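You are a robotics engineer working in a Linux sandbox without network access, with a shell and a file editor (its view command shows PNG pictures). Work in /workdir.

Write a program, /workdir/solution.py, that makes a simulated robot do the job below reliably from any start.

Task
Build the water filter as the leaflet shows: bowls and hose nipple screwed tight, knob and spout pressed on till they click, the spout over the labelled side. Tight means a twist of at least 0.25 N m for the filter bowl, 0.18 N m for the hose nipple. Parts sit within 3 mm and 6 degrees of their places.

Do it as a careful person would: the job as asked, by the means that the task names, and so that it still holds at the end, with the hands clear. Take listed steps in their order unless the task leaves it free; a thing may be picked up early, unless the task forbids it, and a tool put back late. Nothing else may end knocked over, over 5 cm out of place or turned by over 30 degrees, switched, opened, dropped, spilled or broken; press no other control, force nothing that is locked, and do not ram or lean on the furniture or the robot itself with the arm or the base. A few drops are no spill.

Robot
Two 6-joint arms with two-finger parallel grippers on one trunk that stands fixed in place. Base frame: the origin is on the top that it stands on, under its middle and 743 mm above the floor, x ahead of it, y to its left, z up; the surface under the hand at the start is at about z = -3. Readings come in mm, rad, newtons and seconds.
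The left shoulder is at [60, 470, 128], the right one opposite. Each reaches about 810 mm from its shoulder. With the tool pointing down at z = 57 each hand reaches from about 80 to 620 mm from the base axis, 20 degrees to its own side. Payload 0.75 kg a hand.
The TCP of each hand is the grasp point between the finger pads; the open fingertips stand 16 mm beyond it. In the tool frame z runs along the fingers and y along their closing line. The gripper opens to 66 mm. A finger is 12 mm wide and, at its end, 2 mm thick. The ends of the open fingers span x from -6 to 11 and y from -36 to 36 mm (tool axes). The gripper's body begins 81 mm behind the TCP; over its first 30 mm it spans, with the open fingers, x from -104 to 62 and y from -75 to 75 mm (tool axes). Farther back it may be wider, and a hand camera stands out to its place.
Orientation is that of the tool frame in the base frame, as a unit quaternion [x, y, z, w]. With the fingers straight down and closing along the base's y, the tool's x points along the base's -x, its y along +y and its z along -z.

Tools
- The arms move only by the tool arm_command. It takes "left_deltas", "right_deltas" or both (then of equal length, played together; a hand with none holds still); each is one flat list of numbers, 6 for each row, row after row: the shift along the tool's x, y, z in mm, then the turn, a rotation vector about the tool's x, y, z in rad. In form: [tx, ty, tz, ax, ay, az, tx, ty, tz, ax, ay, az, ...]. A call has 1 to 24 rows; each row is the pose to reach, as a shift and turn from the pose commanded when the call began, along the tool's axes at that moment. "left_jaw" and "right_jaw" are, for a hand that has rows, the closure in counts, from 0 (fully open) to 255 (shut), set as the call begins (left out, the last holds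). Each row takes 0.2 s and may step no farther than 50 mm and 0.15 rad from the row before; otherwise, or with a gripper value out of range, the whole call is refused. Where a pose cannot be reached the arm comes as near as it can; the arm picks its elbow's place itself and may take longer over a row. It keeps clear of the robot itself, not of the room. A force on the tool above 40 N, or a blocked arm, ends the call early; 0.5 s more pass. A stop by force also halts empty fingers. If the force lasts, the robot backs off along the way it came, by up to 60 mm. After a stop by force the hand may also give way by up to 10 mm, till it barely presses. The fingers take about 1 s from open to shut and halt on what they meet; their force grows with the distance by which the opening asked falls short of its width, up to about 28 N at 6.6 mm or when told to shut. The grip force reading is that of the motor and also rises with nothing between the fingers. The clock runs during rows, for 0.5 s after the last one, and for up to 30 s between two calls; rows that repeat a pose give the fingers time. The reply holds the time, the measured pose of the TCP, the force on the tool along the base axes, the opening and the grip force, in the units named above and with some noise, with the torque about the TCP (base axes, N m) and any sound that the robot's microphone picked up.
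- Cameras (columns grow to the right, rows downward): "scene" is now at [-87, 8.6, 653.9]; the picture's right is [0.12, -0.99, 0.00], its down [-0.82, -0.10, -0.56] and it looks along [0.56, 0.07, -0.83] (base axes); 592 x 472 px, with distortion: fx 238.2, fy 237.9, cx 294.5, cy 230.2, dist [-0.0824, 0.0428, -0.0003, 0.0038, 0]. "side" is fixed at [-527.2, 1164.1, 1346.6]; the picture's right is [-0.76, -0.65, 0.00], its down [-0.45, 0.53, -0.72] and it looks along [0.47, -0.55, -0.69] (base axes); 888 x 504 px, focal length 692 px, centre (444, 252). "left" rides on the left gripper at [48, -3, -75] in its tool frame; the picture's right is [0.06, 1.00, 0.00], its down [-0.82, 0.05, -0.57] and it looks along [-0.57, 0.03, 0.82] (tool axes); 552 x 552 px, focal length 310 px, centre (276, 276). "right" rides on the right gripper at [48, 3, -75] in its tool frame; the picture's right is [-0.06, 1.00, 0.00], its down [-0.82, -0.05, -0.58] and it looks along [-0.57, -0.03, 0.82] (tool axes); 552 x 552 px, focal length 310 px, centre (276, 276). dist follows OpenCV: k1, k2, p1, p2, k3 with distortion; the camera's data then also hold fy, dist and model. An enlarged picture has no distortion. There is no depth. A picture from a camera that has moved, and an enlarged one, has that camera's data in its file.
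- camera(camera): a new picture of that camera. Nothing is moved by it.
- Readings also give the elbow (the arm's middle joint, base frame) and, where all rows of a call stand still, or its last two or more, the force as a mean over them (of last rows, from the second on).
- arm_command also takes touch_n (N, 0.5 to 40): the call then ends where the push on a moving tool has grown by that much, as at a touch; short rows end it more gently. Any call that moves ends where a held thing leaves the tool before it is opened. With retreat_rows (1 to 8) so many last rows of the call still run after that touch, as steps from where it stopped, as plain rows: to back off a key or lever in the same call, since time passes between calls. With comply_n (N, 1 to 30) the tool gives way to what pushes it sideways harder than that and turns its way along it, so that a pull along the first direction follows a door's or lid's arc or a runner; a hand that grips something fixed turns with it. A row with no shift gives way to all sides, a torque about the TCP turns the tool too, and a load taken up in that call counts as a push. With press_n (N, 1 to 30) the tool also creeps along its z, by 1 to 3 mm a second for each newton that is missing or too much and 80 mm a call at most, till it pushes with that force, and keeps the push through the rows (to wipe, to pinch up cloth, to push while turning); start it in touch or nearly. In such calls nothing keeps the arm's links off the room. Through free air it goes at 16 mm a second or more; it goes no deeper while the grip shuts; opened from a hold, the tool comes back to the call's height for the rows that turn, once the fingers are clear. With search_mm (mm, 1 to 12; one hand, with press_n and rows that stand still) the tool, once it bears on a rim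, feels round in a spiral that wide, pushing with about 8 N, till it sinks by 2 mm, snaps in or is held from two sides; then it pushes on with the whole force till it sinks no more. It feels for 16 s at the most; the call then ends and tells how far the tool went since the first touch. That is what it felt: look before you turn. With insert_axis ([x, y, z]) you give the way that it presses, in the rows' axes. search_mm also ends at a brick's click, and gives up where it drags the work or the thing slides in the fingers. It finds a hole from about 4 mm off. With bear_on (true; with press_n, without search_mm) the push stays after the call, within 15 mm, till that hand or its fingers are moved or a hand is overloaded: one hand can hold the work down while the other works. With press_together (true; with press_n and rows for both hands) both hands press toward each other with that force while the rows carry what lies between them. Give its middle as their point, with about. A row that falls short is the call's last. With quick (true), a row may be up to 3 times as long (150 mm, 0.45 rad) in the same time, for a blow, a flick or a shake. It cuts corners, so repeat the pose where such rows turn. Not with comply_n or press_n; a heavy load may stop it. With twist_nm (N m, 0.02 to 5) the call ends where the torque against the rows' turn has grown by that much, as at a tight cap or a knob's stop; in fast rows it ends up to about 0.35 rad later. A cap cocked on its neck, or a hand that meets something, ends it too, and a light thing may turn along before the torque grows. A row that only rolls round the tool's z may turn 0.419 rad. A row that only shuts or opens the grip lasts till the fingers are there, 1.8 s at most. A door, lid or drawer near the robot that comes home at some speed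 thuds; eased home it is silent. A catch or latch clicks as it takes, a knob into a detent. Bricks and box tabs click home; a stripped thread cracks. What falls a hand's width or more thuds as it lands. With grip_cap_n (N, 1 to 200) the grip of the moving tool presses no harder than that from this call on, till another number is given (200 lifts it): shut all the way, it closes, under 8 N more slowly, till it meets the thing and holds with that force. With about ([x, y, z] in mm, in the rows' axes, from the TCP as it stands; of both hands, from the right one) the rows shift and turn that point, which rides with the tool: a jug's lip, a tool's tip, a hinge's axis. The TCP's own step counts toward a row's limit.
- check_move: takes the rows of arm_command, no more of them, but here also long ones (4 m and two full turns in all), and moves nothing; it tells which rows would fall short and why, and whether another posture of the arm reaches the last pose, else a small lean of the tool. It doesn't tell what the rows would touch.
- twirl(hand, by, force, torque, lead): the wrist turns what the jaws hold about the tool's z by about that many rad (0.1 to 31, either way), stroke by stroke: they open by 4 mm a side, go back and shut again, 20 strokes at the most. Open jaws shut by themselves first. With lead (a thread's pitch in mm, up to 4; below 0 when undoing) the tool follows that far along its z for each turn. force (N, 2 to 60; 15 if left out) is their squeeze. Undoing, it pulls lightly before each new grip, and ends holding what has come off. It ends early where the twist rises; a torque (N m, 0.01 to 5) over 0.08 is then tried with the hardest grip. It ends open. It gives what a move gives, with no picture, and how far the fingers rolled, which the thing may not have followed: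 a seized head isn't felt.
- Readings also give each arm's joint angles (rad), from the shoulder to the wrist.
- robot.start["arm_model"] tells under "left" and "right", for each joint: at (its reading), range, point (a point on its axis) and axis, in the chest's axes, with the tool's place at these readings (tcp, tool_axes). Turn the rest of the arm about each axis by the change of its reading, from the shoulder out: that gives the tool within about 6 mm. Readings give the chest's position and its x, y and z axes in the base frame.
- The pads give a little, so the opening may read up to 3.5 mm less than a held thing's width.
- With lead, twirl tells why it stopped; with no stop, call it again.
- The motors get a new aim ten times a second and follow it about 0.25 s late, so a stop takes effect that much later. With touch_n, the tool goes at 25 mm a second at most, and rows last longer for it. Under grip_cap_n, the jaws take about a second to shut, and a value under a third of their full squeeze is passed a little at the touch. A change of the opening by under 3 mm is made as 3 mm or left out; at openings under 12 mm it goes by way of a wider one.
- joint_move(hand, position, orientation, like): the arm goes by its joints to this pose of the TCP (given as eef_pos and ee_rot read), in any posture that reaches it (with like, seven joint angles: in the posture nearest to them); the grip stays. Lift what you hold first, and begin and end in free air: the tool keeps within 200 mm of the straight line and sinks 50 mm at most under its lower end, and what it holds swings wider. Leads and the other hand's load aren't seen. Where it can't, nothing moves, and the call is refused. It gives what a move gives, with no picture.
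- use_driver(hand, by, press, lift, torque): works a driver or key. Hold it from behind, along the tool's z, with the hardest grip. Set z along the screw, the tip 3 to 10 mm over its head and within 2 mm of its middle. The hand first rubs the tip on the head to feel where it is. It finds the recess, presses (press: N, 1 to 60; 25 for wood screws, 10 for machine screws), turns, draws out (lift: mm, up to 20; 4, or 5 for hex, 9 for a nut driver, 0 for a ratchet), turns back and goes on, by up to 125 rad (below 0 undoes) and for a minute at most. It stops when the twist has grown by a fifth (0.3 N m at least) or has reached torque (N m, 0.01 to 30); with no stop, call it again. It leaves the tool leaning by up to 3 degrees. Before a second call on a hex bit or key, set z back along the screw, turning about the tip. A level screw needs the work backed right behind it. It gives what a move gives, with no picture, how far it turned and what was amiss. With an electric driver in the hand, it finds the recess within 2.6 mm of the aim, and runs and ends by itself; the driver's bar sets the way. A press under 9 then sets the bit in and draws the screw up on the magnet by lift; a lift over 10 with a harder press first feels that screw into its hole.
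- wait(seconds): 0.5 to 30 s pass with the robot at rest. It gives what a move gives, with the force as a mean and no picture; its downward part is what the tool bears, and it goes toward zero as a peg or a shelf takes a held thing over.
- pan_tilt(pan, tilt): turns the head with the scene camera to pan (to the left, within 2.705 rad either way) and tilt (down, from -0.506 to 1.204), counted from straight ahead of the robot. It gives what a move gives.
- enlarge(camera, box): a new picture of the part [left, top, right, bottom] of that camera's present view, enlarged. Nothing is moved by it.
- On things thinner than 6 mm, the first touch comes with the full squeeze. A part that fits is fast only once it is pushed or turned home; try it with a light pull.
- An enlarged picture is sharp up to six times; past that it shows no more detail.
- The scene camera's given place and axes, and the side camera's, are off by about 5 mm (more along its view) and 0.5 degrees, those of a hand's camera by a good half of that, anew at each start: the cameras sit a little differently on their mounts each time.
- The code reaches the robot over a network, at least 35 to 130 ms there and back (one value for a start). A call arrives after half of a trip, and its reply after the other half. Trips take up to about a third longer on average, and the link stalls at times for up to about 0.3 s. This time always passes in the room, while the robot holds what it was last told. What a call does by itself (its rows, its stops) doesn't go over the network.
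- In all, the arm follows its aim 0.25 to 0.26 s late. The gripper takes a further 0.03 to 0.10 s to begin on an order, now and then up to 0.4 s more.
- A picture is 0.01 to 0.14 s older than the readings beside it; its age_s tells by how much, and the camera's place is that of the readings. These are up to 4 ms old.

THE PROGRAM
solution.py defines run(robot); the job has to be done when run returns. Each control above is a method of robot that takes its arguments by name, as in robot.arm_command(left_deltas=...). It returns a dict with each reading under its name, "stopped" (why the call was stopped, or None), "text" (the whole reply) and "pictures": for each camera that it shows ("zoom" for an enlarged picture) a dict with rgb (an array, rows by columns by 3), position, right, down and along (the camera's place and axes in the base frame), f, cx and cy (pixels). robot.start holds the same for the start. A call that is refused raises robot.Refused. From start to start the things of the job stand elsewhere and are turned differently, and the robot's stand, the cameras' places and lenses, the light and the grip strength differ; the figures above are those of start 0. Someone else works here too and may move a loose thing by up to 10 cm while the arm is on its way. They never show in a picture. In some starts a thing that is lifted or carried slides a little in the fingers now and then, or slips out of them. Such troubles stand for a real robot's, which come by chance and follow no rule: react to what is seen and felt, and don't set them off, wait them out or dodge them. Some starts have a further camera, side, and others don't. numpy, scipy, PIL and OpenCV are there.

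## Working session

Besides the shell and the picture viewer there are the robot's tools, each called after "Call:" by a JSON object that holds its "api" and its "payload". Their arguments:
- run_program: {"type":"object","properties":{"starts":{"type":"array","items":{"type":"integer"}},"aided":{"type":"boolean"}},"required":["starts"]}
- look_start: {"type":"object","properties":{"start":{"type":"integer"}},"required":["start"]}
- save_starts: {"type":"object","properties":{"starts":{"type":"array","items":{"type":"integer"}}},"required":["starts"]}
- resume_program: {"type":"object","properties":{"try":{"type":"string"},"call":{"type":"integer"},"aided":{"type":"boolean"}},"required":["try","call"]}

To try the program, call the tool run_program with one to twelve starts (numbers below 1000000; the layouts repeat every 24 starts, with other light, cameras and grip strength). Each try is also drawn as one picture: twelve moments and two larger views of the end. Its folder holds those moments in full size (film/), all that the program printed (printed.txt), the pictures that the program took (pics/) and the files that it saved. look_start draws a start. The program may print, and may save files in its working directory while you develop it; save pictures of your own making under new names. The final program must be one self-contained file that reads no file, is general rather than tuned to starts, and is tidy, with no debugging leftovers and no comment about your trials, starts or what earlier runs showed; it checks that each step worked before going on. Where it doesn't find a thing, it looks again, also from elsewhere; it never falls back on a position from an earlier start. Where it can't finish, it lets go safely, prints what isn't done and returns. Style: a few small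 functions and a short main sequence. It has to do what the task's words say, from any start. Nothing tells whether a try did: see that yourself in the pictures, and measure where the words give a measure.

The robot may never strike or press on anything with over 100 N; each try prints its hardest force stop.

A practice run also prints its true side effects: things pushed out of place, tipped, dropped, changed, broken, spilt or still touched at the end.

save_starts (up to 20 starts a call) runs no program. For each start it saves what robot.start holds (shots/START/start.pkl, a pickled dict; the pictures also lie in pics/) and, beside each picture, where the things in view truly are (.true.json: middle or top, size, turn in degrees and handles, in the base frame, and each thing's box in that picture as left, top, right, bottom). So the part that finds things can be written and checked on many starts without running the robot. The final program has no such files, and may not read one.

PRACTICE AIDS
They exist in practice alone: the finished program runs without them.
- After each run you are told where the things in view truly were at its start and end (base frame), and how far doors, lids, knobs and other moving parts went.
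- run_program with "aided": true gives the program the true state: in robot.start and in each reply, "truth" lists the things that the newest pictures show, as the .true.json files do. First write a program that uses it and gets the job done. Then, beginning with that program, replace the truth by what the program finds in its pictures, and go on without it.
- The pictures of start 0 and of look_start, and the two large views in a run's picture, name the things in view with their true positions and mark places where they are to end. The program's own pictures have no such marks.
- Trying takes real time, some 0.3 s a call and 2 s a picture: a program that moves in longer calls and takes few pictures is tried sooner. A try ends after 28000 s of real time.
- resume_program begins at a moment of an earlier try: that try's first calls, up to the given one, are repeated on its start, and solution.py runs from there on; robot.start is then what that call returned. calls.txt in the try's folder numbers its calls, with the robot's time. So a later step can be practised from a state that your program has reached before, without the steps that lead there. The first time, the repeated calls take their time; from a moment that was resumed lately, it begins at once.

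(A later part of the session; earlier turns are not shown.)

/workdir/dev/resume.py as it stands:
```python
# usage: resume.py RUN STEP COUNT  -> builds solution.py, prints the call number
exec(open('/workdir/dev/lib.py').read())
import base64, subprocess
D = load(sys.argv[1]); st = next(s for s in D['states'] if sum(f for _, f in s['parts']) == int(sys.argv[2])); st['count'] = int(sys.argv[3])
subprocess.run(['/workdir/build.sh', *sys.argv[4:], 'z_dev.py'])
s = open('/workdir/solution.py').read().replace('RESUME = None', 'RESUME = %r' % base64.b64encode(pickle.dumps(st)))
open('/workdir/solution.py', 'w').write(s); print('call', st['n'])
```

```bash
cd /workdir && cat src/g_job.py src/z_topple.py src/z_dev.py build.sh lg
```

```text
# ------------------------------------------------------------------ the steps

STEPS = ([('sieve', INLET), ('nipple', INLET)] + [('seal', socket) for socket in SOCKETS]
         + [(f'{filling} cartridge', socket) for filling, socket in zip(('sediment', 'carbon', 'clay'), SOCKETS)]
         + [(name, socket) for name in ('plug', 'bowl') for socket in SOCKETS] + [('knob', STEM), ('spout', OUTLET)])
THREADS = {'nipple': (2.0, 0.18), 'bowl': (3.0, 0.25)}  # the pitch, and the twist in N m that counts as tight
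WRIST_DRAG = 0.13  # what the wrist's own friction adds to the twist that is read
TWIST_NOISE = 0.03


def target(job, part, place, height):
    """The part's pose at a height over its place; a plug goes by the cartridge under it."""
    pose = job.on_head(*place, height) @ spin(Z, np.pi)
    if part.name == 'plug':
        tops = [origin(other.pose @ shift(z=100 * job.scale)) for other in job.parts
                if other.kind.form == 'cartridge' and other.fitted]
        pose[:2, 3] = min(tops, key=lambda top: norm(top - origin(pose)))[:2]
    return pose


def proud(job, part, place):
    """How far the part stands above its seat; infinite if it is beside it or crooked."""
    offset = job.middle(part) - origin(target(job, part, place, part.kind.seat + part.kind.height / 2))
    return offset[2] if norm(offset[:2]) < 3.5 and lean(part.pose) < (15 if part.kind.height < 25 else 6) * DEG else np.inf


def entered(job, part, place):
    return proud(job, part, place) < (part.kind.mouth - part.kind.seat) * job.scale


def move(job, part, goal, depth):
    """Takes the part to a pose; gives the arm that still holds it there."""
    arm = grasp(job, part, goal)
    lift(job, arm)
    put(job, arm, goal, depth)
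    return arm


def detours(job, part, goal):
    """Moves that make a part easier to fit: it is handed across by way of the table, or a neighbour goes aside."""
    for mover in job.parts:
        if mover.lost or mover.fitted or mover.name == 'spout':
            continue
        start, away = mover.pose, origin(mover.pose - part.pose)
        if mover is not part and (norm(away) > 45 + 0.8 * mover.kind.height or job.over_head(start)):
            continue
        for spot in free_spots(job, mover, np.array([150, 0, 0]) if mover is part else origin(start) + 150 * unit(away)):
            cost = 3 + plan(job, mover, start, spot)[0]
            if np.isfinite(cost):
                mover.pose = spot
                rest = plan(job, part, part.pose, goal)[0]
                mover.pose = start
                yield cost + (rest if mover is part else min(rest, norm(away))), mover, spot


def choose(job, loose, place):
    """The loose part to use next; where that makes it much easier, something is first moved on the table."""
    goal = target(job, loose[0], place, loose[0].kind.rest)
    for _ in range(4):
        ways = [(plan(job, part, part.pose, goal)[0], part, None) for part in loose]
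        if min(way[0] for way in ways) > 7:
            ways += [way for part in loose for way in detours(job, part, goal)]
        cost, part, spot = min(ways, key=lambda way: way[0])
        if not np.isfinite(cost):
            break
        if spot is None:
            return part
        let_go(job, move(job, part, spot, 0))
    raise Trouble(f'no {loose[0].name} is within reach')


def bring(job, name, place):
    """Sets a part of this name in its place, unless one stands there already."""
    loose = [part for part in job.parts if part.name == name and not part.fitted and not part.lost]
    if not loose:
        raise Trouble(f'no {name} is in sight')
    for part in loose:
        if entered(job, part, place):
            return part
    part = choose(job, [part for part in loose if job.over_head(part.pose)] or loose, place)
    kind = part.kind
    arm = move(job, part, target(job, part, place, kind.rest), (kind.mouth - kind.rest) * job.scale)
    if name != 'spout':
        let_go(job, arm)
        inspect(job, arm, part, place, 2 if name == 'seal' else kind.rest)
    return part


def inspect(job, arm, part, place, height):
    """Measures a part that should stand at this height in its place; in doubt, also from other sides."""
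    track_head(job)
    for width, least in ((1, 0.48 * part.kind.usual), (2, 0.4 * part.kind.usual), (5, SEEN)):
        part.pose = target(job, part, place, height)
        if width > 1:
            arm = turn_to(job, job.middle(part), 150, 260) or arm
        if examine(job, arm, part, width * PLACED, least) and entered(job, part, place):
            return
    raise Trouble(f'the {part.name} is not in its place')


def best_hand(job, tools, opening, part):
    """The arm and the tool pose, out of several, that are easiest to come to."""
    stations = np.stack([tools, tools @ shift(z=-HOVER)], 1)
    costs = np.array([strain(arm, stations, opening, job.solids(part)) for arm in job.arms]) - 10 * lean(tools)
    if not np.isfinite(costs).any():
        raise Trouble(f'no hand gets to the {part.name}')
    side, pick = np.unravel_index(costs.argmin(), costs.shape)
    return job.arms[side], tools[pick]


def tamp(job, part, place):
    """Pats a seal flat with both fingertips, where it stands highest and opposite."""
    opening = 57.5 * job.scale
    high = np.arctan2(part.pose[1, 2], part.pose[0, 2]) + np.pi / 2
    over = (shift(*origin(job.on_head(*place, 20))) @ spin(Z, high + np.array([0, np.pi, 0.3, np.pi + 0.3]))[:, None]
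            @ spin(Y, np.pi - np.array([0, 0.3, -0.3])) @ shift(-3.5, 0, -17)).reshape(-1, 4, 4)
    arm, tool = best_hand(job, over, opening, part)
    approach(job, arm, tool, opening)
    arm.glide(tool)
    arm.settle(tool, PINCH, 0.6)
    arm.glide(shift(z=-16.5 * job.scale) @ tool, 4, free=False)
    arm.push(arm.angles(shift(z=-16.5 * job.scale) @ tool), 4)
    arm.opening -= 6
    arm.glide(tool, 6, free=False)
    arm.glide(tool @ shift(z=-HOVER))
    inspect(job, arm, part, place, part.kind.seat)


def wind_back(job, arm, part, offset, squeeze):
    """Grips a part from above with the wrist wound back, and its axis so far along the tool's x."""
    grip = shift(*origin(part.pose @ shift(z=part.kind.floor * job.scale))) @ spin(Y, np.pi) @ shift(z=-17)
    tool = arm.tool(np.r_[arm.angles(arm.eased(grip))[:5], -2.85]) @ shift(-offset)
    above = arm.eased(shift(z=24) @ tool)
    arm.opening = jaw_room(job, part)
    if norm(arm.miss(above, np.zeros(3))) < 10 and lean(inv(above) @ arm.pose) < 0.04:
        arm.roll(-2.85 - arm.q[5])
    else:
        job.go(arm, arm.within_reach(arm.eased(shift(z=6) @ above)))
    arm.settle(above, PINCH, 2, 3)
    close_on(job, arm, part, tool, squeeze)


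def unhand(job, arm, part):
    arm.grip(jaw_room(job, part))
    arm.glide(arm.eased(shift(z=24) @ arm.pose), 10)


def run_down(job, arm, part):
    """Spins a part down its thread with a light grip, stroke by stroke, until it resists."""
    for _ in range(5):
        wind_back(job, arm, part, 0, 16)
        q = arm.q
        arm.push(q, 4)
        resists = any(arm.roll(2.85, 0.12, twist_nm=0.12) or arm.twist > WRIST_DRAG + 0.12
                      or not in_grip(job, arm, part) for _ in range(2))
        part.pose = shift(z=(q - arm.q)[5] / (2 * np.pi) * THREADS[part.name][0]) @ part.pose
        unhand(job, arm, part)
        if resists:
            return


def tighten(job, arm, part):
    """Turns a part on in small steps with a firm grip; tells the twist that it surely took."""
    wind_back(job, arm, part, PINCH[0], 30)
    axis, twists, twist = arm.aim @ shift(PINCH[0]), [0], 0
    for angle in np.arange(0.05, 1, 0.05):
        if arm.send([axis @ spin(Z, angle) @ shift(-PINCH[0])] * 3) or not in_grip(job, arm, part):
            break
        twists = sorted([*twists, arm.twist - WRIST_DRAG])
        twist = max(twists[-2] - TWIST_NOISE, twists[-1] - 4 * TWIST_NOISE)
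        if twist > 1.45 * THREADS[part.name][1]:
            break
    unhand(job, arm, part)
    return twist


def screw(job, part, place):
    arm, twist = job.nearest_arm(origin(part.pose)), 0
    for _ in range(4):
        if twist < 0.08:
            run_down(job, arm, part)
            inspect(job, arm, part, place, part.kind.seat)
        twist = tighten(job, arm, part)
        inspect(job, arm, part, place, part.kind.seat)
        if twist > THREADS[part.name][1]:
            return
    raise Trouble(f'the {part.name} does not get tight')


def press_home(job, arm, most):
    """Presses straight down ever harder, up to so many N or until something clicks."""
    start = arm.pose
    for force in range(6, most + 1, 4):
        against_drift = shift(*-np.clip(1.5 * arm.miss(start, PINCH)[:2], -4, 4))
        if job.link.clicked or arm.push(arm.angles(against_drift @ start), force) or arm.force > 35:
            return


def press(job, part, place, most):
    """Presses on the middle of a part's top with the fingertips, or with their corners if the hand has to lean."""
    top, opening = part.pose @ shift(z=part.kind.height * job.scale), 0.4 * part.kind.waist
    tips = spin(Y, np.pi - np.array([0, 0.15, 0.3])) @ shift([-3.5, -9.5, -11], 0, -17)
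    tools = shift(*origin(top)) @ HEADINGS[:, None] @ tips
    arm, tool = best_hand(job, tools.reshape(-1, 4, 4), opening, part)
    approach(job, arm, tool, opening)
    arm.glide(shift(z=5) @ tool)
    arm.settle(shift(z=5) @ tool, PINCH, 1.0)
    arm.glide(tool, 3, free=False)
    press_home(job, arm, most)
    back_off(arm)
    inspect(job, arm, part, place, part.kind.seat)


def press_spout(job, part, place):
    """Turns the spout over the labelled side and presses it down; the fingers may first slide to its collar."""
    def askew(pose):
        return to_vector(inv(target(job, part, place, 0)) @ pose)[5]

    arm = next((arm for arm in job.arms if arm.part is part), None) or grasp(job, part, part.pose)
    pose = arm.pose @ arm.held
    if abs(askew(pose)) > 2 * DEG:
        arm.glide(pose @ spin(Z, -askew(pose)) @ inv(arm.held), free=False)
    for _ in range(3):
        press_home(job, arm, 58)
    let_go(job, arm)
    inspect(job, arm, part, place, part.kind.seat)
    if abs(askew(part.pose)) > 5 * DEG:
        raise Trouble('the spout does not point over the labelled side')


def fasten(job, part, place):
    """Gets a part that stands in its place all the way home."""
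    if part.name in THREADS:
        screw(job, part, place)
    elif part.name == 'spout':
        press_spout(job, part, place)
    elif part.name == 'knob':
        press(job, part, place, 58)
    elif part.name == 'seal':
        for _ in range(3):
            if proud(job, part, place) + 30 * lean(part.pose) > 1.3:
                tamp(job, part, place)
    elif proud(job, part, place) > 1.5:
        press(job, part, place, part.kind.force + 6)
    if part.name in ('knob', 'spout') and not job.link.clicked:
        raise Trouble(f'the {part.name} did not click')
    if proud(job, part, place) > 3:
        raise Trouble(f'the {part.name} is not all the way home')
    part.fitted = True


def fit(job, name, place):
    """One step of the leaflet; after a setback, it first sees how things stand."""
    if job.setbacks:
        clear_hands(job)
        track_head(job)
        take_stock(job, table_views(job), thorough=True)
        seek_lost(job)
    else:
        job.link.clicked = False
    fasten(job, bring(job, name, place), place)


def persist(job, step, *arguments):
    """Tries a step a few times; tells whether it worked."""
    for attempt in range(5):
        job.setbacks = attempt
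        try:
            step(job, *arguments)
            return True
        except Trouble as trouble:
            print(f'Setback: {trouble}.')
    return False


def run(robot):
    job, steps = Job(robot), list(STEPS)
    if persist(job, get_bearings):
        while steps and persist(job, fit, *steps[0]):
            steps.pop(0)
        if not persist(job, clear_hands):
            print('The hands are not clear.')
    print('Not fitted: ' + ', '.join(name for name, _ in steps) if steps else 'The filter is built.')

# ---- development only: topples cartridges and bowls on purpose, to practise picking them up again
_lift, DICE = lift, []
def lift(job, arm):
    _lift(job, arm)
    if not DICE: DICE.append(np.random.default_rng(int(abs(job.head[1, 3]) * 1000)))
    if job.setbacks == 0 and arm.part.kind.form in ('cartridge', 'bowl'):
        held = arm.pose @ arm.held
        for _ in range(30):
            az = DICE[0].uniform(0, 7); frame = shift(*origin(held)) @ spin(Z, az)
            tool = shift(z=-8) @ frame @ spin(Y, .45) @ inv(frame) @ arm.pose; q = arm.angles(tool)
            if reachable(q) and clearances(arm, q[None], 66, job.solids(arm.part)).min() > 12: break
        else: return
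        say('DROP', arm.part.name, round(az / DEG))
        arm.glide(tool); arm.grip(66); arm.glide(arm.pose @ shift(z=-15)); arm.grip(0)
        raise Trouble('dropped on purpose: ' + arm.part.name)
_persist = persist
def persist(job, step, *a):
    ok = _persist(job, step, *a)
    if not ok: say('FAILED', a); print('FAILED', a[:1])
    return ok or bool(a)


# ---- development only
import resource, pickle, sys, time, traceback, base64
np.set_printoptions(precision=1, suppress=True, linewidth=200)
DEV = dict(n=0, t=0, views=[], fits=[], calls=[], truth=[], job=None, states=[])
LOG = open('log.txt', 'w')
def say(*a): print('[%d %.0fs]' % (DEV['n'], DEV['t']), *a, file=LOG, flush=True)
def stack(k=6):
    f = sys._getframe(2); names = []
    while f and len(names) < k:
        if f.f_code.co_name not in names[-1:] and f.f_code.co_name != 'wrapped': names.append(f.f_code.co_name)
        f = f.f_back
    return names
def hook(owner, name, before=None, after=None):
    space = globals() if owner is None else None
    inner = space[name] if owner is None else getattr(owner, name)
    def wrapped(*a, **k):
        memo = before(*a, **k) if before else None
        out = inner(*a, **k)
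        if after: after(out, memo, *a, **k)
        return out
    if owner is None: space[name] = wrapped
    else: setattr(owner, name, wrapped)
def a_call(r, memo, self, control, **kw):
    DEV['n'] += 1; DEV['t'] = self.readings['t']
    if r.get('truth'): DEV['truth'] = r['truth']
    DEV['calls'].append(dict(n=DEV['n'], control=control, by=stack(), kw=kw, r={k: v for k, v in r.items() if k != 'pictures'}))
    news = [l for l in r['text'].split('\n') if control in ('arm_command', 'joint_move') and l and not l.startswith(('left_', 'right_', 'chest', 'head pan', 'left joints', 'right joints', 't:'))]
    if news or r.get('stopped'): say('NEWS', stack()[1:5], r.get('stopped'), news)
hook(Link, 'call', None, a_call)
def form(shape): return next((k for k, p in PIECES.items() if p is shape.pieces), 'fingers').replace('riser', 'spout')
def a_refine(out, memo, views, shape, pose, spread, frame=None, reaches=None):
    for v in views:
        if not hasattr(v, 'id'):
            v.id = len(DEV['views'])
            DEV['views'].append(dict(n=DEV['n'], f=v.focal, cx=v.centre[0] + .5, cy=v.centre[1] + .5, clear=cv2.imencode('.png', v.clear)[1], jpg=cv2.imencode('.jpg', np.clip(v.rgb * .8, 0, 255).astype(np.uint8), [1, 95, 7, 0x111111])[1]))
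    DEV['fits'].append(dict(n=DEV['n'], by=stack(8), views=[(v.id, v.pose, [(form(s), p) for s, p in v.blockers]) for v in views], form=form(shape), colour=shape.colour, scale=shape.scale, start=pose, spread=spread, frame=frame, pose=out[0], share=out[1]))
hook(None, 'refine', None, a_refine)
hook(None, 'sighting', None, lambda out, memo, *a, **k: DEV['fits'][-1].update(score=out[0]))
hook(Job, '__init__', None, lambda out, memo, self, robot: DEV.update(job=self))
def state(job):
    return dict(n=DEV['n'], head=job.head, scale=job.scale, rack=job.rack, stand=job.stand, leaflet=vars(job.leaflet), scene_pose=job.scene_pose, errors=[a.errors for a in job.arms], brackets=[a.bracket for a in job.arms], gains=[a.camera.gain for a in job.arms] + [job.scene.gain], parts=[(p.pose, p.fitted) for p in job.parts], arms=[(a.aim, a.aim_known, a.opening, a.droop.copy(), a.friction.copy()) for a in job.arms])
def b_fit(job, name, place):
    DEV['step'] = STEPS.index((name, place))
    if not job.setbacks: DEV['states'].append(state(job)); say('=== STEP', DEV['step'], name)
hook(None, 'fit', b_fit)
def tl(pose): return pose[:2, 2] / DEG
def a_examine(out, memo, job, arm, part=None, *a, **k):
    part = part or arm.part
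    F = [f for f in DEV['fits'][-9:] if f['n'] == DEV['n']]
    for f in F: f['chosen'] = bool((origin(f['pose']) == origin(part.pose)).all()); f['pose'] = part.pose if f['chosen'] else f['pose']
    rel = inv(job.head) @ part.pose
    say(' see', stack()[0], part.name[:6], arm.name[0], 'score', ' '.join('%.2f' % f.get('score', 0) for f in F), 'moved', origin(part.pose - memo), 'tilt', tl(part.pose), 'head', origin(rel) / job.scale, 'gap %.1f' % arm.gap)
hook(None, 'examine', lambda job, arm, part, *a, **k: part.pose, a_examine)
hook(None, 'check_hold', lambda job, arm: arm.pose @ arm.held, a_examine)
hook(Arm, 'settle', lambda *a, **k: DEV['n'], lambda out, n, arm, goal, tip, *a, **k: say('   settle', stack()[0], DEV['n'] - n, arm.miss(goal, tip)))
hook(None, 'lower', None, lambda out, memo, arm, goal, *a, **k: say('  lowered', arm.miss(goal @ inv(arm.held), origin(arm.held)), 'F', arm.link.readings[arm.name + '_force']))
hook(None, 'plan', None, lambda out, memo, job, part, *a: stack()[0] == 'grasp' and say(' take', part.name, out[1].name, origin(part.pose), 'lean %.0f' % (lean(part.pose) / DEG), 'cost %.1f tilt %.2f' % (out[0], np.arctan2(-out[2][0, 2], -out[2][2, 2]))))
hook(None, 'take_stock', lambda job, *a, **k: [(p.pose, p.lost) for p in job.parts], lambda out, memo, job, views, thorough=False: sum(m[1] for m in memo) < 16 and say(' STOCK', len(views), [(p.name, 'LOST') if p.lost else (p.name, origin(p.pose), round(lean(p.pose) / DEG)) for p, (pose, was) in zip(job.parts, memo) if was or norm(origin(pose - p.pose)) > 5]))
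hook(None, 'check_hold', None, lambda out, memo, job, arm: out > 2.5 and say(' SLIP %.1f' % out, arm.part.name))
hook(Arm, 'push', None, lambda out, memo, arm, q, force: say('   push', force, arm.miss(arm.tool(q), PINCH), 'F', arm.link.readings[arm.name + '_force']))
hook(Arm, 'roll', lambda arm, *a, **k: arm.q, lambda out, q, arm, *a, **k: k and say('   rolled %.2f' % (arm.q - q)[5], 'z %.1f' % ((arm.pose - DEV['job'].head)[2, 3] / DEV['job'].scale), 'F', arm.link.readings[arm.name + '_force'], 'M', arm.link.readings[arm.name + '_ft_torque'], arm.gap))
hook(None, 'track_head', lambda job: job.head, lambda out, h, job: say('  head', stack()[0], 'score', *['%.2f' % f['score'] for f in DEV['fits'][-4:] if f['n'] == DEV['n']], np.array2string(to_vector(inv(DEV['states'][0]['head']) @ job.head)[[0, 1, 5]] / [1, 1, DEG], precision=2)))
hook(None, 'tighten', lambda *a: DEV['n'], lambda out, n, job, arm, part: say('  tightened', part.name, '%.2f' % out, *['%.2f/%.0f' % (c['r'][arm.name + '_ft_torque'][2], c['r'][arm.name + '_opening']) for c in DEV['calls'] if c['n'] > n and c['by'][1] == 'tighten']))
hook(None, 'find_leaflet', None, lambda out, memo, job: say(' leaflet', origin(out.pose @ shift(-out.half[0])), out.half, DEV['fits'][-1].get('score')))
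hook(Trouble, '__init__', lambda self, *a: say('TROUBLE', *a, stack()))
RESUME = None
def resumed(robot):
    st = pickle.loads(base64.b64decode(RESUME))
    pictures = {name: robot.camera(camera=name)['pictures'][name] for name in ('left', 'right', 'scene')}
    robot.start = dict(robot.wait(seconds=.5), pictures=pictures)
    DEV['n'] = st['n'] + 4
    global get_bearings
    def get_bearings(job):
        job.head, job.scale, job.rack, job.stand, job.scene_pose = (st[k] for k in ('head', 'scale', 'rack', 'stand', 'scene_pose'))
        job.leaflet = Solid(**st['leaflet']) if 'leaflet' in st else Solid(shift(530, 0, job.table) @ LEAFLET_LEAN, 0, -150, 0, (340, 900))
        job.scene = Camera(job.link, 'scene', pictures['scene']); job.scene.gain = st['gains'][2]
        for a, e, b, g, s in zip(job.arms, st['errors'], st['brackets'], st['gains'], st['arms']):
            a.errors, a.bracket, a.camera.gain = e, b, g; a.aim, a.aim_known, a.opening, a.droop, a.friction = s
        for p, (pose, fitted) in zip(job.parts, st['parts']): p.pose, p.fitted, p.lost = pose, fitted, pose is None
    done = sum(f for _, f in st['parts'])
    global fit
    inner = fit
    def fit(job, name, place):
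        if done <= STEPS.index((name, place)) < done + st['count']: inner(job, name, place)
_run = run
def run(robot):
    t0 = time.time()
    try:
        if RESUME: resumed(robot)
        _run(robot)
    except Exception: traceback.print_exc(file=LOG); print(traceback.format_exc()[-200:])
    job = DEV.pop('job'); DEV['state'] = state(job); pickle.dump(DEV, open('log.pkl', 'wb')); LOG.flush()
    print('real %.0f s, cpu %.0f, %d MB' % (time.time() - t0, time.process_time(), resource.getrusage(0).ru_maxrss / 1024))
#!/bin/sh
cd /workdir/src; cat a_core.py b_see.py c_parts.py d_move.py e_world.py f_handle.py g_job.py "$@" > ../solution.py
#!/bin/sh
# lg RUN [grep-pattern]
grep -v "^  File\|^    \|^Traceback" /workdir/runs/$1/log.txt | sed -e "s/ the commanded pose is now the measured one.*//" -e 's/  */ /g' -e 's/\[ /[/g' | grep -E "${2:-.}" | cut -c1-${3:-170}
```

```bash
cd /workdir && ps aux | grep -c python; python dev/resume.py 028_start162 5 3; ls runs | tail -14
```

```text
2
call 323
027_start38
027_start42
028_start144
028_start145
028_start146
028_start147
028_start149
028_start152
028_start154
028_start157
028_start158
028_start159
028_start162
028_start163
```

Call:
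{"api": "resume_program", "payload": {"try": "028_start162", "call": 323}}

```text
start 162: the program ran to its end; ended at 721 s after 132 calls; force stops 0; side effects: none; picture: runs/029_start162/film.png
truly, at the start (base frame, mm): rubber seal middle [142.0, 238.0, 11.0], turned -99.0 degrees; sediment cartridge middle [370.0, 157.0, 43.0], turned -107.0 degrees; end plug middle [163.0, -299.0, 5.0], turned -120.0 degrees; rubber seal middle [130.0, 163.0, 11.0], turned -99.0 degrees; carbon cartridge middle [375.0, 291.0, 43.0], turned -116.0 degrees; end plug middle [393.0, -315.0, 5.0], turned -80.0 degrees; rubber seal middle [119.0, 88.0, 11.0], turned -99.0 degrees; clay cartridge middle [415.0, 54.0, 43.0], turned -65.0 degrees; end plug middle [340.0, -338.0, 5.0], turned -80.0 degrees; inlet sieve middle [249.0, 180.0, 6.0], turned -80.0 degrees; filter bowl middle [396.0, -127.0, 63.0], turned -65.0 degrees; filter bowl middle [410.0, -219.0, 63.0], turned -80.0 degrees; filter bowl middle [486.0, -305.0, 63.0], turned -71.0 degrees; hose nipple middle [242.0, 261.0, 15.0], turned -72.0 degrees; filter tap knob middle [176.0, -362.0, 4.0], turned -87.0 degrees; filter spout middle [319.0, -481.0, 96.0], turned -117.0 degrees
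truly, at the end (base frame, mm): rubber seal middle [279.0, -171.0, 31.0], turned 47.0 degrees; sediment cartridge middle [273.0, 20.0, 79.0], turned -118.0 degrees; end plug middle [163.0, -299.0, 5.0], turned -120.0 degrees; rubber seal middle [276.0, -74.0, 32.0], turned 55.0 degrees; carbon cartridge middle [276.0, -75.0, 79.0], turned -128.0 degrees; end plug middle [393.0, -315.0, 5.0], turned -80.0 degrees; rubber seal middle [272.0, 20.0, 32.0], turned 175.0 degrees; clay cartridge middle [281.0, -170.0, 79.0], turned -48.0 degrees; end plug middle [340.0, -338.0, 5.0], turned -80.0 degrees; inlet sieve middle [270.0, 99.0, 49.0], turned -94.0 degrees; filter bowl middle [396.0, -127.0, 63.0], turned -65.0 degrees; filter bowl middle [410.0, -219.0, 63.0], turned -80.0 degrees; filter bowl middle [486.0, -305.0, 63.0], turned -71.0 degrees; hose nipple middle [269.0, 99.0, 63.0], turned -43.0 degrees; filter tap knob middle [176.0, -362.0, 4.0], turned -87.0 degrees; filter spout middle [319.0, -481.0, 96.0], turned -117.0 degrees
Setback: the left arm was stopped: stopped in row 5 (left hand): the held thing left the tool; the commanded pose is now the measured one.
The filter is built.
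real 171 s, cpu 26, 189 MB
```

```bash
cd /workdir && ./lg 029_start162 'STEP|TROUBLE|STOCK|take|SLIP' 220; ./build.sh z_dev.py z_topple.py; python dev/lint.py | tail -5
```

```text
[327 0s] === STEP 5 sediment cartridge
[327 0s] take sediment cartridge left [361. 154.4 -4. ] lean 0 cost 0.1 tilt 0.15
[338 568s] TROUBLE the left arm was stopped: stopped in row 5 (left hand): the held thing left the tool;
[351 574s] STOCK 8 [('sediment cartridge', array([366. , 148.9, -4. ]), 0)]
[351 574s] take sediment cartridge left [366. 148.9 -4. ] lean 0 cost 0.2 tilt 0.15
[385 627s] === STEP 6 carbon cartridge
[385 627s] take carbon cartridge left [366.5 287.9 -4. ] lean 0 cost 0.6 tilt 0.30
[419 668s] === STEP 7 clay cartridge
[419 668s] take clay cartridge right [405.7 52.1 -4. ] lean 0 cost 1.2 tilt 0.45
unused {'X', '_'}
unused methods []
2020 lines; longer than 120: [341, 723, 1059, 1147, 1213, 1239, 1355, 1645, 1668, 1932, 1933, 1941, 1942, 1947, 1956, 1958, 1961, 1962, 1963, 1964, 1966, 1967, 1968, 1969, 1970, 1980, 1981, 1999]
```

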